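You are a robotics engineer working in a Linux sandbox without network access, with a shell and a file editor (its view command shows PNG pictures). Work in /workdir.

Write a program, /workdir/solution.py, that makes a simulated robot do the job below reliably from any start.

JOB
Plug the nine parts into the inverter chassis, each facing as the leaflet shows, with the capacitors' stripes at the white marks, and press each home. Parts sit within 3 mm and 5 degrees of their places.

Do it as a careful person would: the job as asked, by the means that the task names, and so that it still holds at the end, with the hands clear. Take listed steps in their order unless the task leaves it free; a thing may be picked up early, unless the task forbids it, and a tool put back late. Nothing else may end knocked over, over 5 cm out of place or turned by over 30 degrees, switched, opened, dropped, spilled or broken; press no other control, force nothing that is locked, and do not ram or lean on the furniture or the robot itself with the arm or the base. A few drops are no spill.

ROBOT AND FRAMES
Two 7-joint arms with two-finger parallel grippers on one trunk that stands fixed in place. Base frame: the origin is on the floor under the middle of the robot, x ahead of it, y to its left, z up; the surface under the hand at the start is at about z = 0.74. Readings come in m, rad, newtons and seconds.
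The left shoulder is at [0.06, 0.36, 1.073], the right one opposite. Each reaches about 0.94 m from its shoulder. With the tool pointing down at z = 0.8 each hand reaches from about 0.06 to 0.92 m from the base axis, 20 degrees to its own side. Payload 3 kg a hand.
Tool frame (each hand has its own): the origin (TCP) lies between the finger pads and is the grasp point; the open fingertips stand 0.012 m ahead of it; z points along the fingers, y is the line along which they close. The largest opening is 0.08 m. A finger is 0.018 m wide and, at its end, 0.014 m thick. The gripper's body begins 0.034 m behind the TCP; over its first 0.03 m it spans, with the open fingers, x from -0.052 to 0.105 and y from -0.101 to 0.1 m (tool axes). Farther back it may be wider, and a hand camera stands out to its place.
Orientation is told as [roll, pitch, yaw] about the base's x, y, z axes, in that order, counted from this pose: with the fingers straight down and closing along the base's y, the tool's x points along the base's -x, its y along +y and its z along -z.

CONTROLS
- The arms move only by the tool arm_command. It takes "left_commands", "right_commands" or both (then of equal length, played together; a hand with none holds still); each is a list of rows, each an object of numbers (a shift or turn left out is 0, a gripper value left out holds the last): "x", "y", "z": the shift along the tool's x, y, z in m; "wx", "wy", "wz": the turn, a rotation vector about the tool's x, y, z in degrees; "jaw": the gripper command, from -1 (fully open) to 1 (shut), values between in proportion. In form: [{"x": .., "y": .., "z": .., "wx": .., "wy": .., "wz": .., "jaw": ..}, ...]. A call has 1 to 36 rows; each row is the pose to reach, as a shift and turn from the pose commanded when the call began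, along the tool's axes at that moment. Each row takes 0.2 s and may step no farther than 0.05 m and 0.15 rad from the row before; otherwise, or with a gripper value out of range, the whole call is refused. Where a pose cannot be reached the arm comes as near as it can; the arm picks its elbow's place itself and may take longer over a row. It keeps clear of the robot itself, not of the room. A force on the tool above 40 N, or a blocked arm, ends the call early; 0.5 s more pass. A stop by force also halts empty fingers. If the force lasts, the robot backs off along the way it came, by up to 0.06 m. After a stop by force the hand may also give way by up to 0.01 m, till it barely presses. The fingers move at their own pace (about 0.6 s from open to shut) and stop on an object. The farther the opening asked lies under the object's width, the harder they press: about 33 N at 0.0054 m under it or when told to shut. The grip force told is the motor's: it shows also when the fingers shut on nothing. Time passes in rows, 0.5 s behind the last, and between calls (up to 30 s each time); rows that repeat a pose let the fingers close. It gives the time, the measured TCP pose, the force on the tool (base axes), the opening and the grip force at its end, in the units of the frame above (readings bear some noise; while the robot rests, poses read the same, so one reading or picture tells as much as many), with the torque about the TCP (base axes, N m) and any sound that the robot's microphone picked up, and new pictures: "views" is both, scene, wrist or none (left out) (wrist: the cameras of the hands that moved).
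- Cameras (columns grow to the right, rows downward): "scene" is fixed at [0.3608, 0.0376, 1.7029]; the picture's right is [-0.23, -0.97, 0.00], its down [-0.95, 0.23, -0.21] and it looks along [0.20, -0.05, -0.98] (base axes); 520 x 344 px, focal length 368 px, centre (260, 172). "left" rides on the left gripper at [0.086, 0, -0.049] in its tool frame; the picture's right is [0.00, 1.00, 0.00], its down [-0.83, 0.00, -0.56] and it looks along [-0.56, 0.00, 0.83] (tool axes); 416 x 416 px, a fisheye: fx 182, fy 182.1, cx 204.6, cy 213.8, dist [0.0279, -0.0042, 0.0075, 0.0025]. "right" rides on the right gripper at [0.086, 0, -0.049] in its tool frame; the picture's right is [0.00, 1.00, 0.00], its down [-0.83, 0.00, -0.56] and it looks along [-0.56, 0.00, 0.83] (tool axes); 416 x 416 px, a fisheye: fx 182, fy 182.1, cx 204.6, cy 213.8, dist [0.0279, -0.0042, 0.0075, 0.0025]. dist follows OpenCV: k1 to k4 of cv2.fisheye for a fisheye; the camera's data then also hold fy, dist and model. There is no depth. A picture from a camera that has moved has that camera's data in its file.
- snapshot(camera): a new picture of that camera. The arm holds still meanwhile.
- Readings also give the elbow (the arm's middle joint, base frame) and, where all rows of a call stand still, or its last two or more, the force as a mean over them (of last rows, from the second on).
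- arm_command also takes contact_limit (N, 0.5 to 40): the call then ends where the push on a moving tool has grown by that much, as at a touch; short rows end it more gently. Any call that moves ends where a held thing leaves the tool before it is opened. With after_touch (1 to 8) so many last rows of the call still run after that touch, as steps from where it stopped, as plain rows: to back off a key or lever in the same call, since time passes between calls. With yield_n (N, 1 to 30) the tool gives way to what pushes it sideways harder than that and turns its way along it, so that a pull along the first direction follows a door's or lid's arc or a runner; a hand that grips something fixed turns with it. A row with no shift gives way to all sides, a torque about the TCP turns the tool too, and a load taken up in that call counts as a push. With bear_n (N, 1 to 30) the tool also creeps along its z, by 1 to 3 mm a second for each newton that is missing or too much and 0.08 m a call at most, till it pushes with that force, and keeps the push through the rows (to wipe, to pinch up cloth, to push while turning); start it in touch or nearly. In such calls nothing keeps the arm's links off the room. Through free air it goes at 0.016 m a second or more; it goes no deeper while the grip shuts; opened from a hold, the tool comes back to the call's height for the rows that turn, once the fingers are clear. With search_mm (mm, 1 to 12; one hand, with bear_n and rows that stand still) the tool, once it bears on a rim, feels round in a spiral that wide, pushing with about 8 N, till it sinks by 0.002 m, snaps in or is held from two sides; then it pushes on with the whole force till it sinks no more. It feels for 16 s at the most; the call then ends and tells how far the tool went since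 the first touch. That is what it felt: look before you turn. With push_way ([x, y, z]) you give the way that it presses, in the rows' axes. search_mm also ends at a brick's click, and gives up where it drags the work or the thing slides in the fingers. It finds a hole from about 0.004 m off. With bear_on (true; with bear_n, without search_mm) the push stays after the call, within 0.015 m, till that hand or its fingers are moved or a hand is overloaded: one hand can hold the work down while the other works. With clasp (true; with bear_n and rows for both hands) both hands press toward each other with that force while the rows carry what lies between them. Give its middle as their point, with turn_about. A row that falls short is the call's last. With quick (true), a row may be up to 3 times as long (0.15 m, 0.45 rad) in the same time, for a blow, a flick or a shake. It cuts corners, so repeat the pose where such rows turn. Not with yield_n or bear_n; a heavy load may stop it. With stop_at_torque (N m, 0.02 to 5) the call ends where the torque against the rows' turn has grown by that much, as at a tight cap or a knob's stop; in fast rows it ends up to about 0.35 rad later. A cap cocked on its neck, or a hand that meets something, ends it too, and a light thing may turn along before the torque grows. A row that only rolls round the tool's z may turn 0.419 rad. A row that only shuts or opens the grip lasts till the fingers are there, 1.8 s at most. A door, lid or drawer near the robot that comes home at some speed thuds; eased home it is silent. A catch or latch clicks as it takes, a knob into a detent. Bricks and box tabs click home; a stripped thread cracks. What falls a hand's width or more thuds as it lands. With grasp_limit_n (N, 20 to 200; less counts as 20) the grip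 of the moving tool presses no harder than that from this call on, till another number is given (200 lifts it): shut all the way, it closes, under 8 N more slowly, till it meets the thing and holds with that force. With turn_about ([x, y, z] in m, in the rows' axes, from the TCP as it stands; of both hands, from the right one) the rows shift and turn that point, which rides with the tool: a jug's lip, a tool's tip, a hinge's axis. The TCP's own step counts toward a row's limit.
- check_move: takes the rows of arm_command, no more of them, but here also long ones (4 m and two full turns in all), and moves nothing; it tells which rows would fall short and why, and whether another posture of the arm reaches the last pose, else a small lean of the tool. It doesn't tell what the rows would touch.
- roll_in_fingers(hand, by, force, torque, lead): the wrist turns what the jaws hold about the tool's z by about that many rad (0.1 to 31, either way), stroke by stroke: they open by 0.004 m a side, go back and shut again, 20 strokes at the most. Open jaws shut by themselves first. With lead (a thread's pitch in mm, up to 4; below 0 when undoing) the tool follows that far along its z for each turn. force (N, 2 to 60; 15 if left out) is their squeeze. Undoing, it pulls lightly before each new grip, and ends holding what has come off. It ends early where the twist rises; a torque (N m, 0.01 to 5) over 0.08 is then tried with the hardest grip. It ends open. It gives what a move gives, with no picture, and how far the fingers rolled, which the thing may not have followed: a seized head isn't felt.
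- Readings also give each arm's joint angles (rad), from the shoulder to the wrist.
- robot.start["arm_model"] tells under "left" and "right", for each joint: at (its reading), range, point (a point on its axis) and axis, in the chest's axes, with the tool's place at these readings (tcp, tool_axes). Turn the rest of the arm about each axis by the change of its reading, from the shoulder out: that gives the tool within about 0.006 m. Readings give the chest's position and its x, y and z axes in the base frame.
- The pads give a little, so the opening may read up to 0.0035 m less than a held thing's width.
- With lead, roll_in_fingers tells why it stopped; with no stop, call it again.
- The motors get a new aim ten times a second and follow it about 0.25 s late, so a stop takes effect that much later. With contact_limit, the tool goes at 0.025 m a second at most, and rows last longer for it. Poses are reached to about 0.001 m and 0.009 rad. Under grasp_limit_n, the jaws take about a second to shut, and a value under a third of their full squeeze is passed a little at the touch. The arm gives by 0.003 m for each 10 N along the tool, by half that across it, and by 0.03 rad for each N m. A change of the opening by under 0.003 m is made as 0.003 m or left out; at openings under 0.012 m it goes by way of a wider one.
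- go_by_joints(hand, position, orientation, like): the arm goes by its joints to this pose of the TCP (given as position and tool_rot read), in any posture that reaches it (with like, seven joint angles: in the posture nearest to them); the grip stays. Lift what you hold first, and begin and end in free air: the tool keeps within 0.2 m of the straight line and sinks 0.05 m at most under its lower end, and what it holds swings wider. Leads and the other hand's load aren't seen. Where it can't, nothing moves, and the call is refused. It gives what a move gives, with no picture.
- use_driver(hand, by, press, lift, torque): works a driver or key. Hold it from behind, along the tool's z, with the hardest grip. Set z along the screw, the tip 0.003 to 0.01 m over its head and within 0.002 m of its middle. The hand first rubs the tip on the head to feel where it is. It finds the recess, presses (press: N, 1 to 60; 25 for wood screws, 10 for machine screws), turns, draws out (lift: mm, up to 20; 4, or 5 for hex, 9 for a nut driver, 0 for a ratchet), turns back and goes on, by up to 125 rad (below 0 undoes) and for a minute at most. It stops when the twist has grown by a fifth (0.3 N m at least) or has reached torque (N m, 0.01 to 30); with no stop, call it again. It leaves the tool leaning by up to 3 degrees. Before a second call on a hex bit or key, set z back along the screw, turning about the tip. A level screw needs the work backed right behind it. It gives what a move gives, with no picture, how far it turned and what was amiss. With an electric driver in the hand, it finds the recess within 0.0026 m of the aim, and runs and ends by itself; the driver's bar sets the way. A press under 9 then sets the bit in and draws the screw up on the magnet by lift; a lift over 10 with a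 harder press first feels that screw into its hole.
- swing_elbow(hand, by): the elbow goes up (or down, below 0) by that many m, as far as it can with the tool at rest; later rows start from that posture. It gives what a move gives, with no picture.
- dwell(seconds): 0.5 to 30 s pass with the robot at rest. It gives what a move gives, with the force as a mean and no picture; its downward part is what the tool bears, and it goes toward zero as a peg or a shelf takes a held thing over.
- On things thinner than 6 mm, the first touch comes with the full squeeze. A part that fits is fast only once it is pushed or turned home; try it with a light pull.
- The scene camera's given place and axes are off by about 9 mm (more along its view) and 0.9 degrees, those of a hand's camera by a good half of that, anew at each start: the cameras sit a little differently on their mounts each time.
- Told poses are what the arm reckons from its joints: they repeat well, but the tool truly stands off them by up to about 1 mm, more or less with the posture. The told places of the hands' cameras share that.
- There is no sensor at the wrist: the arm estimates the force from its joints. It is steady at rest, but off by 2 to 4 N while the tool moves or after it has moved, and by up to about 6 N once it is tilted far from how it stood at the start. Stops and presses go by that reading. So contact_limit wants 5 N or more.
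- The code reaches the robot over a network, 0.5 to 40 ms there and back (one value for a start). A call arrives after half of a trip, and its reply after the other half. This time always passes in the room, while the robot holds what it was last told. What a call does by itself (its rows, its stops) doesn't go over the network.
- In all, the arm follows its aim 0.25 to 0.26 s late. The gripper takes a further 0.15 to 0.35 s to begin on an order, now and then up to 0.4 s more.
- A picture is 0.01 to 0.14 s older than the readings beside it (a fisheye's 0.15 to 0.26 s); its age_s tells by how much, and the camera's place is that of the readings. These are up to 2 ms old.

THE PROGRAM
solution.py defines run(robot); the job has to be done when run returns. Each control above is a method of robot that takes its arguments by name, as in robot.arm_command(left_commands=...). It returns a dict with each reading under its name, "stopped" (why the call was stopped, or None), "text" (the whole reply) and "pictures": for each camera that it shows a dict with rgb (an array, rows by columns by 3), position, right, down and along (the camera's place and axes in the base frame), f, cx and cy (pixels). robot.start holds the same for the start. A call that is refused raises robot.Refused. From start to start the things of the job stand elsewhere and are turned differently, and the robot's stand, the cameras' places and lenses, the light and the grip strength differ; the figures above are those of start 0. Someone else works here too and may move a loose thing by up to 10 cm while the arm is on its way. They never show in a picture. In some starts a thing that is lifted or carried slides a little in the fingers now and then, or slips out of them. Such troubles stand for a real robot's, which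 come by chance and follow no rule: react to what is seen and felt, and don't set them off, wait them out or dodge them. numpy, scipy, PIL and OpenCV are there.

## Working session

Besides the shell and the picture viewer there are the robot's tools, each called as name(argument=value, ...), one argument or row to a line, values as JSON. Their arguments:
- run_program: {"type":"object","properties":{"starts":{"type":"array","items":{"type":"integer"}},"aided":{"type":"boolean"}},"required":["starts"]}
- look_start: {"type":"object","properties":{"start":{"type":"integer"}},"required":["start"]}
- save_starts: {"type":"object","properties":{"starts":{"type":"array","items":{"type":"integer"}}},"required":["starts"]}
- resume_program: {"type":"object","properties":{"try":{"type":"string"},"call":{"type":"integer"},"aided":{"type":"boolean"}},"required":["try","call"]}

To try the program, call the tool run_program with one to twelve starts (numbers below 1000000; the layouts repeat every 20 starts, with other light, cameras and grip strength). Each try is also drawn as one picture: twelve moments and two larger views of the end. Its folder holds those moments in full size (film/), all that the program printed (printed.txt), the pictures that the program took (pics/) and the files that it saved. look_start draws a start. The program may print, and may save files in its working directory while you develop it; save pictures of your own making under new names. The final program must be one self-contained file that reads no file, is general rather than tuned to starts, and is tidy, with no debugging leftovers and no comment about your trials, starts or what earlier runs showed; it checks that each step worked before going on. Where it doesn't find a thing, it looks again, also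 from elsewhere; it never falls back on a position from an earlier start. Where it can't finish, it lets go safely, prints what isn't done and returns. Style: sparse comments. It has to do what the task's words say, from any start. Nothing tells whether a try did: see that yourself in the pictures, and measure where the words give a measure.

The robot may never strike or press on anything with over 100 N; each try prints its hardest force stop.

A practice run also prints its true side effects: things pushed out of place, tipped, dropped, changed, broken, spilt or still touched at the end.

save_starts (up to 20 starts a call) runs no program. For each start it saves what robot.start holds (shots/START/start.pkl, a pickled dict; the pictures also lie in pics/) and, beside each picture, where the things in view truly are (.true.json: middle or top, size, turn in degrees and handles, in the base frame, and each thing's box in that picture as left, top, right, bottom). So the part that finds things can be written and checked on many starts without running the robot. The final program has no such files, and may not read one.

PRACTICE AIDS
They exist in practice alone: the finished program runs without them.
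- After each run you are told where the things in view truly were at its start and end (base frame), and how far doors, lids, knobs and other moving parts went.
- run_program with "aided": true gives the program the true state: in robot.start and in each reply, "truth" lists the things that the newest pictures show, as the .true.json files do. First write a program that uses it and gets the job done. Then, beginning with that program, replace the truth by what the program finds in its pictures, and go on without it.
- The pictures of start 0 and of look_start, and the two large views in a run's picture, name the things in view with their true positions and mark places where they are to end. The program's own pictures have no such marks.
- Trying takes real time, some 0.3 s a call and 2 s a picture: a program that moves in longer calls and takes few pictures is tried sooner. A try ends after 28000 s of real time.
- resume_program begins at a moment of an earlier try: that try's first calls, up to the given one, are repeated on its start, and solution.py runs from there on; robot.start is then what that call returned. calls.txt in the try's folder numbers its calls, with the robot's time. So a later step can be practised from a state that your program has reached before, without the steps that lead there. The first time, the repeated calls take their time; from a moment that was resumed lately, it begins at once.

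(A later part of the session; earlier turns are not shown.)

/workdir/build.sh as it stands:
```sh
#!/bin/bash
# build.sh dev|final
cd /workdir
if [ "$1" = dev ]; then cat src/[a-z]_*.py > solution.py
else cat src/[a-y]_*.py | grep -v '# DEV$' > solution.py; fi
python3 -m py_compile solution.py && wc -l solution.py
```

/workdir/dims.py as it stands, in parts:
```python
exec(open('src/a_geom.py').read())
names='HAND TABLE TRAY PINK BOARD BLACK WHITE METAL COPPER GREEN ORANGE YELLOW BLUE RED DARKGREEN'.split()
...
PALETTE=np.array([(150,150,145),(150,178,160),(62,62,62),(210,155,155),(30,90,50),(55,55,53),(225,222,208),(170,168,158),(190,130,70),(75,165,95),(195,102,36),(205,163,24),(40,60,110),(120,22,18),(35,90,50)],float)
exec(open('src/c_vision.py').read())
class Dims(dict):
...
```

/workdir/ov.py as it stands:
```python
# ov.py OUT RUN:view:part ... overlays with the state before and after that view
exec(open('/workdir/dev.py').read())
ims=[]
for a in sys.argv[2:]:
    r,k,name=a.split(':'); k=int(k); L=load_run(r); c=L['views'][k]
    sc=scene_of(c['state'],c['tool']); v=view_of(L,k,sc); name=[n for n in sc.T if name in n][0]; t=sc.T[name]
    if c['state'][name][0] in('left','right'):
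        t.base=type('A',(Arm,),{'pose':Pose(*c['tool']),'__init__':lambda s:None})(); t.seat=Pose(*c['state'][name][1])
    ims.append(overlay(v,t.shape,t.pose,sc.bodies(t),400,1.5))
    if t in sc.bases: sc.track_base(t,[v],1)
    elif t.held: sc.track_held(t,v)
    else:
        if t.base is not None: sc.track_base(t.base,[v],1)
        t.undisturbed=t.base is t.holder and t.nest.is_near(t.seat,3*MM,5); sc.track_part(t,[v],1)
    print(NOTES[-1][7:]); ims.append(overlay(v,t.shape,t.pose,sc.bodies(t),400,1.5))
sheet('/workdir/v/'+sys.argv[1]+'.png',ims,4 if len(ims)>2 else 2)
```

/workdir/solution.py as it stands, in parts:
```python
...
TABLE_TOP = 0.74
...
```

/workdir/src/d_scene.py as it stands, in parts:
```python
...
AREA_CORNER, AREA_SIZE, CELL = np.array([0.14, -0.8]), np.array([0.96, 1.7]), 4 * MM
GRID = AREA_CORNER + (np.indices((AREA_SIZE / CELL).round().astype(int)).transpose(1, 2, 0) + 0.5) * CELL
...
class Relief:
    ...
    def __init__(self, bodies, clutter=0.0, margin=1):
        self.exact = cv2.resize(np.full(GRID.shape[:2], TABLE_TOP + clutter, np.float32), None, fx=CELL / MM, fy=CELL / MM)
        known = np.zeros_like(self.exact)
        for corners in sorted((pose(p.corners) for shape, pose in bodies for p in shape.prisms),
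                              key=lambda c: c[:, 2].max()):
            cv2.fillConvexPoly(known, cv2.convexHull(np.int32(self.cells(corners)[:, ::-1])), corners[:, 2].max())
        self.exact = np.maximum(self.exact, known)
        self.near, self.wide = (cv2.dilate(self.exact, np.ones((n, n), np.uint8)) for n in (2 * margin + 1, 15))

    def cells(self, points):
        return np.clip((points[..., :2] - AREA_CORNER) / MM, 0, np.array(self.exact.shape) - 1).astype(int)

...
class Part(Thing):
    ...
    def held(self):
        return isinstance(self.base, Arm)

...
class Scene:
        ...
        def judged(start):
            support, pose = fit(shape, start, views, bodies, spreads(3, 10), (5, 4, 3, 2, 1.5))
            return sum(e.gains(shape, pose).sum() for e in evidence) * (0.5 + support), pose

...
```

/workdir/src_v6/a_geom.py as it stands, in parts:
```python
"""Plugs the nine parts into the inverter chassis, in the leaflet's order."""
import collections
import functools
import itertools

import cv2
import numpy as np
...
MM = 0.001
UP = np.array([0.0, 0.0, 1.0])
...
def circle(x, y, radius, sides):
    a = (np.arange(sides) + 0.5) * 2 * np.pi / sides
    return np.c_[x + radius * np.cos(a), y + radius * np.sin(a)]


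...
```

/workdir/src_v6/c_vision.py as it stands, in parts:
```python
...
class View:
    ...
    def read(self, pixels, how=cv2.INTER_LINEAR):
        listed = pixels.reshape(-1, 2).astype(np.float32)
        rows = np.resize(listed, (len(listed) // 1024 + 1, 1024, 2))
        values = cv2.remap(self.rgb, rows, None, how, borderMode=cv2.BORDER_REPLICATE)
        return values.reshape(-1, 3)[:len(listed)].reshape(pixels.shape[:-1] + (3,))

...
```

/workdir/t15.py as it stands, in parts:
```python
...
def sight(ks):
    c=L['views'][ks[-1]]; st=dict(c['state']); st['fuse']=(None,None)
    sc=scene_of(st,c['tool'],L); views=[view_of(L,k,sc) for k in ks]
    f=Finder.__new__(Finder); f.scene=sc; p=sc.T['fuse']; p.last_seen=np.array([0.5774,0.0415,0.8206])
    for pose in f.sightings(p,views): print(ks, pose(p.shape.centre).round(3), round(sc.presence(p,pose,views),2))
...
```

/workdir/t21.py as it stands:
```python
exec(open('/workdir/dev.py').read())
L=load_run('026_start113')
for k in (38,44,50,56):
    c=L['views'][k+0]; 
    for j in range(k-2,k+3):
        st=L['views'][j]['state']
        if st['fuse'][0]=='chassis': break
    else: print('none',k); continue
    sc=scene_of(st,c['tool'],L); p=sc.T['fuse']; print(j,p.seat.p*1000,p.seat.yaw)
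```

```bash
cd /workdir && cat > t24.py <<'EOF'
import glob,re,collections
rows=[]
for d in sorted(glob.glob('runs/01[5-9]_*')+glob.glob('runs/02*_*')):
    try: lines=open(d+'/notes.txt').read().splitlines()
    except: continue
    plan=None
    for l in lines:
        m=re.match(r'\s*[\d.]+ v(\d+) plan (.*?) (left|right) ([\d.]+) (\[.*?\]) ([\d.]+) ([\d.]+) ([\d.]+) ([\d.]+) (\S+)',l)
        if m: plan=m; first=True
        m=re.match(r'\s*[\d.]+ v(\d+) plug (.*?) (True|False) (\[.*\])',l)
        if m and plan and plan[10]=='chassis' and first and plan[2]==m[2]:
            first=False; rows.append((m[2].replace('first ','').replace('second ',''),round(float(plan[8])),float(plan[7]),m[3]=='True',d[5:],m[1],m[4],plan[5],plan[4]))
T=collections.defaultdict(lambda:[0,0])
for r in rows:
    k=(r[0],r[1],'<12' if r[2]<12 else '<22' if r[2]<22 else '>=22'); T[k][0]+=r[3]; T[k][1]+=1
for k in sorted(T): print(k,T[k])
for r in rows:
    if not r[3] or (r[0]=='control module' and r[1]>30): print(r)
EOF
python3 t24.py
```

```text
('capacitor', 35, '<12') [142, 143]
('capacitor', 35, '>=22') [2, 4]
('control module', 22, '<12') [40, 40]
('control module', 32, '<12') [3, 3]
('control module', 32, '<22') [1, 1]
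('control module', 56, '<12') [5, 5]
('control module', 56, '<22') [16, 17]
('control module', 56, '>=22') [5, 7]
('driver card', 10, '<12') [2, 2]
('driver card', 11, '<12') [123, 123]
('driver card', 11, '>=22') [7, 7]
('driver card', 44, '<12') [2, 2]
('driver card', 44, '>=22') [4, 4]
('fuse', 13, '<12') [66, 66]
('fuse', 13, '<22') [2, 2]
('green terminal block', 15, '<12') [0, 3]
('green terminal block', 16, '<12') [48, 51]
('green terminal block', 16, '>=22') [6, 6]
('green terminal block', 22, '<12') [16, 16]
('green terminal block', 22, '>=22') [2, 2]
('orange terminal block', 16, '<12') [41, 43]
('orange terminal block', 16, '<22') [1, 1]
('orange terminal block', 16, '>=22') [1, 1]
('orange terminal block', 32, '<12') [13, 13]
('orange terminal block', 32, '<22') [14, 15]
('orange terminal block', 32, '>=22') [1, 1]
('relay', 21, '<12') [1, 1]
('relay', 22, '<12') [31, 31]
('relay', 22, '>=22') [2, 2]
('relay', 28, '<12') [33, 33]
('relay', 28, '<22') [2, 2]
('relay', 28, '>=22') [3, 3]
('control module', 56, 15.08, True, '015_start46', '37', '[-0.5 0.1 -0.3 | -1.44 0.07 0.04]', '[0.0, 0.0048, 0.0229]', '6.48')
('control module', 56, 0.12, True, '015_start48', '34', '[0.1 0.1 -2.0 | 0.59 0.24 -0.29]', '[0.0, 0.002, 0.023]', '2.48')
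('capacitor', 35, 0.04, False, '015_start50', '47', '[-0.9 0.0 3.7 | -0.90 -0.80 0.17]', '[0.0, 0.0, 0.043]', '1.97')
('control module', 56, 19.98, True, '015_start55', '34', '[0.2 0.0 -0.8 | -0.60 0.05 -0.15]', '[0.0, 0.005, 0.0228]', '6.51')
('orange terminal block', 16, 0.11, False, '016_start64', '43', '[0.8 -0.1 0.0 | -0.36 -0.11 -0.51]', '[-0.002, 0.0, 0.025]', '1.33')
('control module', 32, 9.96, True, '016_start64', '53', '[-1.5 0.1 -0.3 | 0.09 -0.92 0.46]', '[0.0005, -0.0, 0.021]', '2.54')
('capacitor', 35, 54.97, False, '016_start64', '75', '[1.0 0.6 6.0 | 1.83 2.27 0.01]', '[0.0043, 0.0012, 0.0477]', '17.35')
('control module', 56, 19.98, True, '016_start71', '54', '[0.4 -0.6 -0.4 | 1.22 0.33 0.18]', '[0.0, -0.003, 0.0208]', '5.36')
('control module', 32, 15.04, True, '016_start78', '41', '[0.8 0.1 -0.5 | 0.47 0.85 0.58]', '[0.0008, -0.0, 0.0189]', '2.61')
('control module', 32, 10.05, True, '017_start60', '48', '[-0.0 0.1 -0.1 | 0.24 0.15 0.37]', '[0.0005, -0.0, 0.021]', '2.52')
('control module', 56, 25.06, True, '017_start61', '45', '[-1.1 0.7 -0.0 | -1.99 0.22 0.38]', '[0.0, 0.0053, 0.0227]', '5.32')
('capacitor', 35, 44.98, False, '017_start61', '87', '[-0.7 -4.5 8.6 | 0.22 -0.30 -0.45]', '[0.004, 0.0011, 0.0481]', '12.87')
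('control module', 56, 4.87, True, '017_start62', '48', '[0.2 -0.3 -1.4 | 1.26 0.23 0.37]', '[0.0, -0.0003, 0.023]', '2.48')
('control module', 56, 19.9, True, '017_start63', '50', '[0.5 -0.5 -1.0 | -0.13 0.37 0.30]', '[0.0, -0.003, 0.0208]', '4.42')
('control module', 56, 19.93, True, '017_start65', '72', '[-0.2 0.3 -0.2 | 0.91 0.07 0.12]', '[0.0, -0.003, 0.0208]', '3.31')
('control module', 56, 15.07, True, '017_start66', '44', '[0.1 0.6 -0.1 | -1.06 0.31 -0.26]', '[0.0, 0.0048, 0.0229]', '6.34')
('control module', 56, 4.89, True, '017_start68', '54', '[0.5 -1.0 -3.3 | 1.18 0.25 -0.32]', '[0.0, -0.0003, 0.025]', '3.76')
('control module', 56, 19.91, True, '020_start63', '37', '[-0.2 0.5 0.6 | -0.08 -0.44 0.10]', '[0.0, -0.003, 0.0208]', '4.48')
('control module', 56, 15.04, True, '020_start66', '39', '[-0.9 -0.6 -0.7 | -0.66 0.02 -0.21]', '[-0.0, 0.0068, 0.0229]', '6.91')
('green terminal block', 16, 0.06, False, '020_start68', '37', '[0.3 3.0 1.3 | -1.09 -1.43 0.84]', '[-0.0, 0.0, 0.025]', '1.39')
('green terminal block', 15, 4.14, False, '020_start68', '42', '[-3.1 5.5 2.0 | -0.30 0.94 -0.73]', '[0.0103, 0.0006, 0.0314]', '0.69')
('green terminal block', 16, 4.9, False, '020_start68', '50', '[0.7 -1.2 0.0 | 0.12 0.30 -0.10]', '[-0.0003, 0.0, 0.025]', '1.35')
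('green terminal block', 15, 5.88, False, '020_start68', '62', '[-1.5 -0.9 -3.3 | 1.02 -1.78 -0.06]', '[0.0002, -0.0001, 0.0252]', '0.82')
('green terminal block', 15, 7.56, False, '020_start68', '67', '[-1.8 0.0 -3.9 | 1.19 -1.36 -0.35]', '[0.0037, -0.0001, 0.0286]', '0.71')
('orange terminal block', 16, 2.46, False, '020_start68', '140', '[0.3 -1.9 9.3 | 0.19 -0.23 -2.71]', '[0.002, 0.0, 0.025]', '1.58')
('control module', 56, 19.77, True, '020_start68', '162', '[-2.1 -0.3 0.9 | -0.46 -1.34 -0.84]', '[-0.0, 0.003, 0.0208]', '3.41')
('green terminal block', 16, 0.05, False, '021_start64', '22', '[0.2 0.4 0.3 | 0.07 -0.42 0.09]', '[-0.0, 0.0, 0.025]', '1.17')
('orange terminal block', 32, 15.14, False, '021_start64', '26', '[-0.1 -0.3 0.8 | 0.29 0.09 -0.01]', '[-0.0, 0.0008, 0.0269]', '2.90')
('control module', 56, 20.04, True, '022_start66', '37', '[-0.4 0.4 0.0 | -1.40 0.07 0.13]', '[-0.0, 0.005, 0.0228]', '6.67')
('control module', 56, 5.01, True, '022_start68', '34', '[-0.1 -1.0 -2.2 | 0.29 0.53 -0.41]', '[0.0, -0.0003, 0.023]', '3.37')
('control module', 56, 20.07, True, '022_start91', '34', '[0.1 0.8 -0.7 | 0.94 0.72 0.39]', '[0.0, -0.003, 0.0228]', '5.41')
('control module', 56, 30.08, True, '022_start95', '34', '[-0.2 0.1 -0.7 | -1.30 0.22 0.18]', '[-0.0, 0.0055, 0.0226]', '6.95')
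('control module', 56, 25.05, True, '023_start81', '51', '[-0.0 1.0 0.1 | -1.76 -0.30 -0.16]', '[-0.0, 0.0053, 0.0227]', '5.65')
('control module', 56, 19.99, True, '023_start83', '40', '[0.1 0.2 -0.4 | 0.79 0.38 0.07]', '[0.0, -0.003, 0.0208]', '4.48')
('control module', 56, 20.08, False, '023_start86', '51', '[-0.5 2.3 -1.3 | -1.44 0.01 0.20]', '[-0.0, 0.007, 0.0228]', '7.19')
('control module', 56, 19.9, True, '024_start92', '48', '[-0.5 -0.1 -0.6 | -0.86 0.32 0.20]', '[-0.0, 0.003, 0.0208]', '3.37')
('control module', 56, 25.03, True, '025_start101', '37', '[-0.3 0.7 -0.0 | -2.12 0.83 -0.05]', '[-0.0, 0.0053, 0.0227]', '5.06')
('control module', 56, 20.01, True, '025_start103', '37', '[0.6 -0.1 0.3 | 0.43 0.59 -0.13]', '[0.0, -0.003, 0.0208]', '4.43')
('control module', 56, 15.03, True, '025_start106', '37', '[-0.7 -0.1 -1.2 | -0.66 0.01 -0.22]', '[-0.0, 0.0068, 0.0229]', '6.81')
('control module', 56, 0.16, True, '025_start108', '35', '[0.6 -0.6 -0.1 | -0.81 -0.03 -0.15]', '[-0.0, 0.002, 0.023]', '2.51')
('control module', 56, 34.98, False, '026_start112', '62', '[-1.0 -1.2 0.9 | 0.81 -0.55 -0.47]', '[0.0, -0.0057, 0.0225]', '7.45')
('control module', 56, 25.04, True, '026_start115', '55', '[0.1 0.6 0.1 | 0.39 -0.02 -0.74]', '[0.0, -0.0053, 0.0207]', '7.01')
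('control module', 56, 20.07, True, '026_start117', '55', '[0.1 -0.5 -0.3 | -1.14 0.16 0.57]', '[-0.0, 0.003, 0.0208]', '3.39')
('control module', 56, 24.98, False, '026_start118', '56', '[0.9 -4.6 -5.2 | 3.09 0.23 0.50]', '[0.0, -0.0133, 0.0207]', '7.72')
('control module', 32, 9.99, True, '026_start119', '58', '[-0.2 0.1 -0.4 | 0.11 -0.35 0.28]', '[0.0005, 0.0, 0.021]', '2.50')
```

```bash
cd /workdir && ./build.sh dev
```

```text
1953 solution.py
```

run_program(
  starts=[113,111],
)

```text
start 113: the program ran to its end; ended at 773 s after 315 calls; force stops 0; side effects: none; picture: runs/027_start113/film.png
truly, at the start (base frame, m): inverter chassis middle [0.599, 0.025, 0.768], turned 24.0 degrees; link capacitor middle [0.64, 0.318, 0.772], turned -90.0 degrees; link capacitor middle [0.64, 0.242, 0.772], turned -90.0 degrees; green terminal block middle [0.593, 0.407, 0.754], turned 128.0 degrees; cartridge fuse middle [0.544, 0.25, 0.76], turned -90.0 degrees; yellow relay middle [0.65, -0.16, 0.767], turned -90.0 degrees; orange terminal block middle [0.65, -0.24, 0.761], turned -90.0 degrees; driver card middle [0.589, -0.16, 0.77], turned -90.0 degrees; driver card middle [0.589, -0.24, 0.77], turned -90.0 degrees; control module middle [0.54, -0.14, 0.757], turned -112.0 degrees; capacitor tray middle [0.59, 0.28, 0.749], turned -90.0 degrees; module tray middle [0.59, -0.2, 0.747], turned -90.0 degrees; blue banana plug middle [0.772, -0.292, 0.751], turned -90.0 degrees; blue banana plug middle [0.772, -0.332, 0.751], turned -90.0 degrees; yellow banana plug middle [0.772, -0.256, 0.751], turned -90.0 degrees; white banana plug middle [0.772, -0.368, 0.751], turned -90.0 degrees
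truly, at the end (base frame, m): inverter chassis middle [0.599, 0.025, 0.768], turned 24.0 degrees; link capacitor middle [0.558, 0.058, 0.806], turned 24.0 degrees; link capacitor middle [0.505, 0.034, 0.806], turned 24.0 degrees; green terminal block middle [0.539, -0.058, 0.795], turned 24.0 degrees; cartridge fuse middle [0.536, -0.009, 0.792], turned -156.0 degrees; yellow relay middle [0.611, 0.083, 0.802], turned 24.0 degrees; orange terminal block middle [0.66, 0.104, 0.795], turned 23.0 degrees; driver card middle [0.608, 0.026, 0.805], turned 23.0 degrees; driver card middle [0.668, 0.052, 0.805], turned 24.0 degrees; control module middle [0.612, -0.024, 0.793], turned 24.0 degrees; capacitor tray middle [0.59, 0.28, 0.749], turned -90.0 degrees; grey t-shirt middle [0.709, 0.66, 0.769], its own corners (two of the hem, then the upper outer ends) [[0.613, 0.786, 0.745], [0.607, 0.582, 0.742], [0.684, 0.743, 0.759], [0.788, 0.711, 0.769]], the middle of its top edge [0.805, 0.736, 0.742], 21% lying open
fuse: sabotage
fuse: sabotage
fuse: the right arm stopped in row 4 (right hand): the force on the tool changed by as much as was asked; the commanded pose now lies on the row's line, as far along as the tool got
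fuse: it has been laid aside and may have settled any way
fuse: the fuse isn't where it was
control module: sabotage
All nine parts are home.

start 111: the program ran to its end; ended at 765 s after 318 calls; force stops 0; side effects: none; picture: runs/027_start111/film.png
truly, at the start (base frame, m): inverter chassis middle [0.647, 0.109, 0.768], turned 169.0 degrees; link capacitor middle [0.74, 0.418, 0.772], turned -90.0 degrees; link capacitor middle [0.74, 0.342, 0.772], turned -90.0 degrees; green terminal block middle [0.711, 0.507, 0.754], turned -78.0 degrees; cartridge fuse middle [0.644, 0.35, 0.76], turned -90.0 degrees; yellow relay middle [0.75, -0.06, 0.767], turned -90.0 degrees; orange terminal block middle [0.75, -0.14, 0.761], turned -90.0 degrees; driver card middle [0.689, -0.06, 0.77], turned -90.0 degrees; driver card middle [0.689, -0.14, 0.77], turned -90.0 degrees; control module middle [0.606, -0.164, 0.758], turned -75.0 degrees; module tray middle [0.69, -0.1, 0.747], turned -90.0 degrees; yellow banana plug middle [0.872, -0.116, 0.751], turned -90.0 degrees; yellow banana plug middle [0.872, -0.156, 0.751], turned -90.0 degrees; blue banana plug middle [0.872, -0.192, 0.751], turned -90.0 degrees; blue banana plug middle [0.872, -0.232, 0.751], turned -90.0 degrees; white banana plug middle [0.872, -0.268, 0.751], turned -90.0 degrees
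truly, at the end (base frame, m): inverter chassis middle [0.647, 0.109, 0.768], turned 169.0 degrees; link capacitor middle [0.662, 0.059, 0.806], turned 169.0 degrees; link capacitor middle [0.719, 0.049, 0.806], turned 170.0 degrees; green terminal block middle [0.743, 0.144, 0.795], turned 169.0 degrees; cartridge fuse middle [0.719, 0.102, 0.792], turned 169.0 degrees; yellow relay middle [0.605, 0.068, 0.802], turned 169.0 degrees; orange terminal block middle [0.552, 0.078, 0.795], turned 169.0 degrees; driver card middle [0.64, 0.113, 0.805], turned 169.0 degrees; driver card middle [0.575, 0.126, 0.805], turned 169.0 degrees; control module middle [0.664, 0.157, 0.793], turned 169.0 degrees; capacitor tray middle [0.689, 0.38, 0.749], turned -90.0 degrees
fuse: sabotage
fuse: the fuse isn't where it was
fuse: the fuse isn't where it was
fuse: sabotage
fuse: the fuse isn't where it was
control module: sabotage
All nine parts are home.
```

```bash
cd /workdir && python3 brief.py 027 | cut -c1-200; grep -n -B2 "isn't where" runs/027*/notes.txt runs/026_start11[29]/notes.txt | grep "track fuse" | cut -c1-160; python3 ov.py f 025_start100:24:fuse 025_start102:24:fuse 025_start104:23:fuse 025_start109:26:fuse
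```

```text
== 027_start111 v97 end None
v20 found green terminal block [0.7111, 0.5081, 0.7547] -78.56 0.34
v23 found control module [0.6057, -0.1648, 0.7577] -75.08 18.67
v24 EVENT sabotage fuse 0.37 [0.6719, 0.2571, 0.8205]
v24 TROUBLE fuse sabotage 
v24 EVENT dropped fuse [0.6889, 0.201, 0.8203]
v30 track fuse 0.40 0.86 [0.0 0.2 -0.1 | 0.24 -0.04 0.07] 
v30 found fuse [0.676, 0.2388, 0.7477] 46.07 0.59
v31 track fuse 0.35 0.54 [-1.6 3.1 -0.3 | -0.02 0.89 -5.18] other
v31 TROUBLE fuse the fuse isn't where it was 
v37 track fuse 0.40 0.88 [-0.1 -0.2 0.0 | 0.22 -0.21 0.53] 
v37 found fuse [0.6763, 0.2387, 0.7485] 47.29 3.00
v37 plan fuse left 8.28 [0.0003, 0.0, 0.0095] 8.00 4.99 13.20 23.20 chassis [0.7189, 0.1023, 0.7922] [0.0, -0.0, 1.0] 
v38 track fuse 0.39 0.38 [-1.7 4.5 -0.3 | 0.13 0.08 -3.25] other
v38 TROUBLE fuse the fuse isn't where it was 
v44 track fuse 0.48 0.85 [0.0 0.4 -0.3 | -0.25 -0.83 -0.38] 
v44 found fuse [0.676, 0.2392, 0.7476] 45.06 0.77
v44 plan fuse left 8.49 [0.0015, 0.0, 0.0091] 29.23 30.01 13.20 23.20 chassis [0.7192, 0.1025, 0.7924] [-0.0, -0.0, 1.0] 
v45 track fuse 0.45 0.87 [-0.2 1.0 -0.0 | 0.03 0.38 3.90] 
v45 EVENT sabotage fuse 0.64 [0.7034, 0.1469, 0.8256]
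v45 TROUBLE fuse sabotage 
v45 EVENT dropped fuse [0.7087, 0.1311, 0.8243]
v51 found fuse [0.6914, 0.1428, 0.7877] -161.30 0.64
v51 plan fuse left 11.16 [-0.01, 0.0, 0.0075] 0.64 0.00 13.20 23.20 None [0.462, 0.302, 0.7469] [0.0, 0.0, 1.0] 
v53 held fuse 0.28 [0.4 0.2 0.4 | 0.00 0.64 0.03] 0.28 [0.4 0.2 0.4 | 0.00 0.64 0.03] [0.28, 0.19, 0.19, 0.12, -0.17, -0.32]
v54 track fuse 0.37 0.78 [-9.4 1.3 0.5 | 0.02 0.04 5.38] other
v54 TROUBLE fuse the fuse isn't where it was 
v60 track fuse 0.54 0.89 [-0.0 0.2 0.0 | 0.09 -0.18 -0.15] 
v60 found fuse [0.4616, 0.3018, 0.7473] -60.63 1.19
v61 track fuse 0.51 0.74 [0.2 0.5 -0.0 | 0.03 0.04 0.73] 
v62 track chassis 0.53 0.57 [-0.1 0.1 0.1 | 0.00 -0.02 -0.36] 
v62 held fuse 0.37 [0.1 -0.0 0.0 | -0.01 -0.45 0.12] 0.37 [0.1 -0.0 0.0 | -0.01 -0.45 0.12] [0.37, 0.28, 0.16, 0.14, 0.15, -0.01]
v66 track green terminal block 0.80 0.18 [0.3 -0.2 -0.4 | 0.06 -0.22 -0.30] 
v70 EVENT sabotage control module 0.00 [0.6071, -0.1595, 0.8282]
v70 TROUBLE control module sabotage 
v70 EVENT dropped control module [0.6174, -0.1023, 0.8277]
v76 found control module [0.554, -0.1359, 0.7513] -131.88 42.48
v76 plan control module left 8.13 [0.0, -0.0093, 0.0187] 17.49 25.01 56.00 66.00 chassis [0.6638, 0.1565, 0.7812] [-0.0, 0.0, 1.0] 
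== 027_start113 v92 end None
v17 track module tray 0.73 0.29 [-2.3 1.3 0.8 | 0.08 -0.04 -0.31] 
v20 found green terminal block [0.5943, 0.4071, 0.7552] 127.88 0.91
v23 found control module [0.5403, -0.1401, 0.7581] -112.00 0.51
v24 EVENT sabotage fuse 0.78 [0.5384, 0.0446, 0.8226]
v24 TROUBLE fuse sabotage 
v24 EVENT dropped fuse [0.5356, -0.0096, 0.8209]
v30 found fuse [0.5398, 0.0261, 0.7966] -6.42 23.50
v30 plan fuse left 12.28 [-0.0073, 0.0, 0.0112] 1.50 25.08 13.20 23.20 chassis [0.5359, -0.0094, 0.7927] [0.0, -0.0, 1.0] 
v31 EVENT sabotage fuse 0.00 [0.5399, 0.0247, 0.8296]
v31 TROUBLE fuse sabotage 
v31 EVENT dropped fuse [0.5371, 0.0015, 0.8293]
v37 found fuse [0.546, 0.0146, 0.7873] 16.20 0.21
v37 plan fuse right 26.63 [0.0001, 0.0, 0.015] 0.00 0.00 51.78 61.78 None [0.362, -0.062, 0.747] [0.0, -0.0, 1.0] ROUGH
v38 TROUBLE fuse the right arm stopped in row 4 (right hand): the force on the tool changed by as much as was asked; the commanded pose now lies on the row's line, as far along as the
v44 found fuse [0.5461, 0.0146, 0.7875] 15.56 0.19
v44 plan fuse left 26.69 [0.0001, 0.0, 0.015] 0.00 0.00 51.89 61.89 None [0.362, -0.066, 0.747] [0.0, 0.0, 1.0] ROUGH
v46 TROUBLE fuse it has been laid aside and may have settled any way 
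v52 found fuse [0.3609, -0.0654, 0.7469] -101.92 0.72
v53 track fuse 0.51 0.75 [0.1 0.0 0.2 | 0.11 0.49 -1.31] 
v55 track fuse 0.45 0.93 [0.7 -0.1 0.2 | -0.00 0.49 -0.24] 
v55 TROUBLE fuse the fuse isn't where it was 
v65 EVENT sabotage control module 0.00 [0.5409, -0.1371, 0.828]
v65 TROUBLE control module sabotage 
v65 EVENT dropped control module [0.5593, -0.1086, 0.8282]
v71 found control module [0.545, -0.1321, 0.7578] -103.25 0.47
runs/027_start111/notes.txt-56-  37.7 v31 track fuse 0.35 0.54 [-1.6 3.1 -0.3 | -0.02 0.89 -5.18] other
runs/027_start111/notes.txt-71-  46.8 v38 track fuse 0.39 0.38 [-1.7 4.5 -0.3 | 0.13 0.08 -3.25] other
runs/027_start111/notes.txt-107-  65.8 v54 track fuse 0.37 0.78 [-9.4 1.3 0.5 | 0.02 0.04 5.38] other
runs/027_start113/notes.txt-114-  71.5 v55 track fuse 0.45 0.93 [0.7 -0.1 0.2 | -0.00 0.49 -0.24] 
runs/026_start112/notes.txt-71-  41.9 v38 track fuse 0.35 0.63 [0.7 -0.1 0.0 | -0.01 1.33 -1.12] 
runs/026_start119/notes.txt-79-  44.4 v40 track fuse 0.50 0.98 [-0.1 0.1 0.1 | -0.05 -0.21 -0.12] 
v-1 track fuse 0.81 0.75 [-0.3 -0.7 0.0 | 0.01 -0.07 0.10] 
v-1 track fuse 0.80 0.76 [-0.3 -0.7 0.0 | 0.01 -0.05 -0.09] 
v-1 track fuse 0.80 0.98 [-0.1 0.1 0.1 | 0.10 -0.64 0.68] 
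v-1 track fuse 0.75 0.93 [-0.6 -0.1 0.0 | 0.04 -0.51 -0.03] 
```

View /workdir/v/f.png

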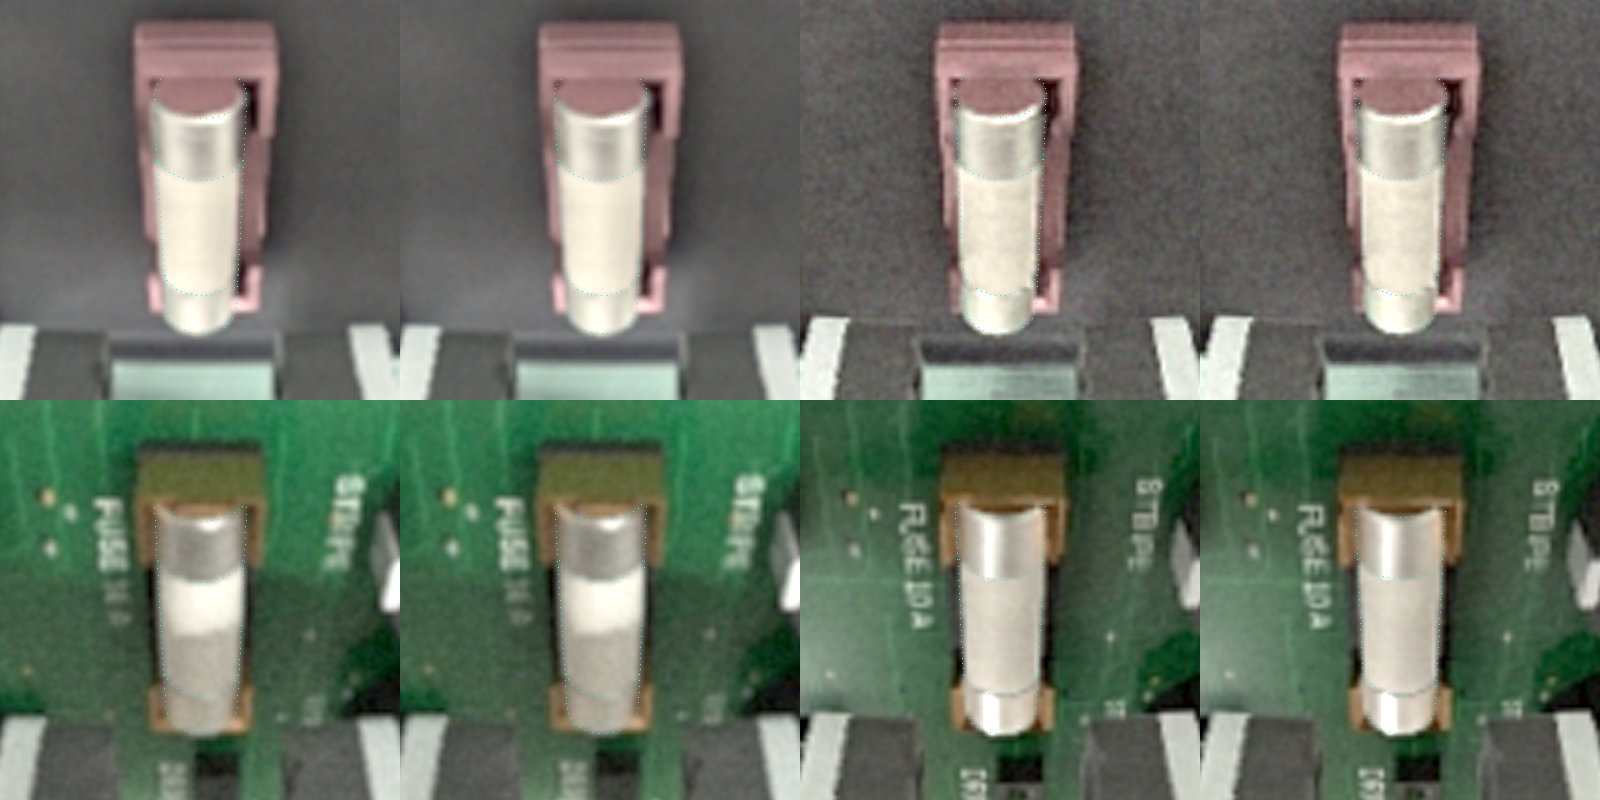

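```bash
cd /workdir && sed -i 's/^DROP_NAMES = .*/DROP_NAMES = None/' src/z_dev.py && rm -rf src_v7 && cp -r src src_v7 && ./build.sh final && grep -n -i -E "DEV|note\(|keep\(|sabot|pickle|open\(|traceback|truth|start[0-9]|TODO" solution.py; awk 'length>120{print FILENAME": "FNR": "length}' solution.py; python3 -m pyflakes solution.py 2>&1 | head; python3 - <<'EOF'
import ast,re,collections
src=open('/workdir/solution.py').read(); t=ast.parse(src)
names=collections.Counter(re.findall(r'[A-Za-z_]\w*',src))
defs=[n.name for n in ast.walk(t) if isinstance(n,(ast.FunctionDef,ast.ClassDef))]
attrs={n.attr for n in ast.walk(t) if isinstance(n,ast.Attribute) and isinstance(n.ctx,ast.Store)}
loads={n.attr for n in ast.walk(t) if isinstance(n,ast.Attribute) and isinstance(n.ctx,ast.Load)}
print('defs used once',[d for d in defs if names[d]<2])
print('attrs never read',attrs-loads)
st={n.id for n in ast.walk(t) if isinstance(n,ast.Name) and isinstance(n.ctx,ast.Store)}; ld={n.id for n in ast.walk(t) if isinstance(n,ast.Name) and isinstance(n.ctx,ast.Load)}
print('names never read',st-ld)
import builtins
args={a.arg for n in ast.walk(t) if isinstance(n,ast.arguments) for a in n.args+n.kwonlyargs+[x for x in (n.vararg,n.kwarg) if x]}
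imp={(a.asname or a.name) for n in ast.walk(t) if isinstance(n,(ast.Import,ast.ImportFrom)) for a in n.names}
exc={n.name for n in ast.walk(t) if isinstance(n,ast.ExceptHandler)}
print('undefined',ld-st-set(defs)-args-imp-exc-set(dir(builtins))); print('unused imports',imp-ld)
for f in ast.walk(t):
    if isinstance(f,ast.FunctionDef):
        l={n.id for n in ast.walk(f) if isinstance(n,ast.Name) and isinstance(n.ctx,ast.Load)}
        s={n.id for n in ast.walk(f) if isinstance(n,ast.Name) and isinstance(n.ctx,ast.Store)}|{a.arg for a in f.args.args}
        if s-l-{'_','self'}: print(f.name,'unused',s-l-{'_','self'})
print('comments',sum('#' in l for l in src.splitlines()),'docstrings',src.count('"""')//2,'lines',len(src.splitlines()))
EOF
```

```text
1794 solution.py
solution.py: 574: 122
solution.py: 666: 123
solution.py: 857: 122
solution.py: 975: 121
solution.py: 1252: 123
python3.13: No module named pyflakes
defs used once ['__matmul__', '__call__', '__getitem__', '__len__']
attrs never read set()
names never read {'LOOKOUTS', '_'}
undefined set()
unused imports set()
comments 15 docstrings 86 lines 1794
```

```bash
cd /workdir && awk 'length>120{print FNR": "$0}' solution.py; grep -n '#' solution.py; grep -n -B3 -A3 "verbose\|print(" solution.py | head -60
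```

```text
574:         self.strength = np.clip(here[peak] / (3 + 0.08 * np.linalg.norm(contrast, axis=1)), 0, 1) ** 2 * (merit[peak] > 0)
666:         self.exact = cv2.resize(np.full(GRID.shape[:2], TABLE_TOP + clutter, np.float32), None, fx=CELL / MM, fy=CELL / MM)
857:         found = list(map(judged, starts + [seat for seat in seats if np.linalg.norm(seat(shape.centre) - centre) < 0.03]))
975: WRIST_POINTS = 0.07 * np.r_[[-UP], np.c_[circle(0, 0, 0.7, 8), np.full(8, -0.7)], np.c_[circle(0, 0, 1, 8), np.zeros(8)]]
1252:                 a, b = held[held[:, 1] < held[:, 1].min() + 0.7].mean(0), held[held[:, 1] > held[:, 1].max() - 0.7].mean(0)
16:# ---------------------------------------------------------------- geometry
204:# ---------------------------------------------------------------- the things and the hand (sizes in mm)
207:# Each colour in full light, then the range of its saturation and of its brightness in shade and glare.
326:# In the leaflet's order: name, kind, tray, place in the tray, place on the chassis.
356:# ---------------------------------------------------------------- pictures
418:# ---------------------------------------------------------------- searching by colour
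514:# ---------------------------------------------------------------- fitting models to edges
645:# ---------------------------------------------------------------- what stands where
656:# One finger, with the strip that its tip sweeps as it closes.
896:            needed = 0.42  # its caps hardly show against the table
971:# ---------------------------------------------------------------- the arms
1167:# ---------------------------------------------------------------- choosing grasps and places
1325:        # A card on its back has to be turned onto an edge first.
1395:# ---------------------------------------------------------------- moving about and looking
1606:# ---------------------------------------------------------------- the job
1480-            thing.ruled_out = []
1481-            spots = sorted(self.LOOKOUTS, key=lambda spot: np.linalg.norm(spot - thing.last_seen))
1482-            if not any(examine(thing, self.hands.circle_over(spot)) for spot in spots):
1483:                print(f"{thing.name}: it isn't in sight")
1484-                thing.missing = True
1485-        return thing.known
1486-
--
1742-        try:
1743-            step(*arguments)
1744-        except Exception as trouble:
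1745:            print(f"{name}: {trouble}")
1746-            return False
1747-        return True
1748-
--
1785-        for arm in self.hands.arms:
1786-            any(self.attempt(f"{arm.side} hand", self.clear_away, arm) for _ in range(3))
1787-        missing = [part.name for part in self.scene.parts if not self.is_home(part)]
1788:        print("Not done: " + ", ".join(missing) if missing else "All nine parts are home.")
1789-
1790-
1791-def run(robot):
```

```bash
cd /workdir && python3 - <<'EOF'
def sub(p,a,b):
    s=open(p).read(); assert s.count(a)==1,(p,a); open(p,'w').write(s.replace(a,b))
sub('src/c_vision.py','''        self.strength = np.clip(here[peak] / (3 + 0.08 * np.linalg.norm(contrast, axis=1)), 0, 1) ** 2 * (merit[peak] > 0)
''','''        enough = 3 + 0.08 * np.linalg.norm(contrast, axis=1)
        self.strength = np.clip(here[peak] / enough, 0, 1) ** 2 * (merit[peak] > 0)
''')
sub('src/d_scene.py','''        self.exact = cv2.resize(np.full(GRID.shape[:2], TABLE_TOP + clutter, np.float32), None, fx=CELL / MM, fy=CELL / MM)
        known = np.zeros_like(self.exact)
''','''        coarse = np.full(GRID.shape[:2], TABLE_TOP + clutter, np.float32)
        ground = cv2.resize(coarse, None, fx=CELL / MM, fy=CELL / MM)
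        self.exact = np.zeros_like(ground)
''')
sub('src/d_scene.py','''            cv2.fillConvexPoly(known, cv2.convexHull(np.int32(self.cells(corners)[:, ::-1])), corners[:, 2].max())
        self.exact = np.maximum(self.exact, known)
''','''            cv2.fillConvexPoly(self.exact, cv2.convexHull(np.int32(self.cells(corners)[:, ::-1])), corners[:, 2].max())
        self.exact = np.maximum(self.exact, ground)
''')
sub('src/d_scene.py','''        found = list(map(judged, starts + [seat for seat in seats if np.linalg.norm(seat(shape.centre) - centre) < 0.03]))
''','''        starts += [seat for seat in seats if np.linalg.norm(seat(shape.centre) - centre) < 0.03]
        found = [judged(start) for start in starts]
''')
sub('src/e_arm.py','''WRIST_POINTS = 0.07 * np.r_[[-UP], np.c_[circle(0, 0, 0.7, 8), np.full(8, -0.7)], np.c_[circle(0, 0, 1, 8), np.zeros(8)]]
''','''WRIST_POINTS = 0.07 * np.r_[[-UP], np.c_[circle(0, 0, 0.7, 8), np.full(8, -0.7)],
                            np.c_[circle(0, 0, 1, 8), np.zeros(8)]]
''')
sub('src/f_plan.py','''                a, b = held[held[:, 1] < held[:, 1].min() + 0.7].mean(0), held[held[:, 1] > held[:, 1].max() - 0.7].mean(0)
''','''                a = held[held[:, 1] < held[:, 1].min() + 0.7].mean(0)
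                b = held[held[:, 1] > held[:, 1].max() - 0.7].mean(0)
''')
sub('src/a_geom.py','''"""Plugs the nine parts into the inverter chassis, in the leaflet's order."""
''','''"""Plugs the nine parts into the inverter chassis, in the leaflet's order.

The chassis, the trays and the parts are found by fitting models of them to the hand cameras' pictures. Each
part is taken, measured again in the fingers, pressed till it snaps home and then checked by sight.
"""
''')
EOF
./build.sh final; awk 'length>120{print FNR": "$0}' solution.py; OMP_NUM_THREADS=1 python3 t21.py; OMP_NUM_THREADS=1 timeout 100 python3 t23.py 0; rm -rf src_v8; cp -r src src_v8; cp solution.py final_v8.py; md5sum solution.py
```

```text
1803 solution.py
38 [-57.69945514  15.26905344   6.68842868] -2.8491563571791523
44 [-57.06339118  15.60218654   7.26985803] -3.33380285825244
50 [-57.32252171  15.68950542   7.06812581] -3.0975950931622735
56 [-57.20167825  15.6468593    7.26666106] -3.0267533223006162
113 (np.float64(26.871415271360842), True, np.float64(0.05262388394659985), np.float64(0.05762388394659985))
78dc630897b38c5b56ec8ecc9b643eaa  solution.py
```

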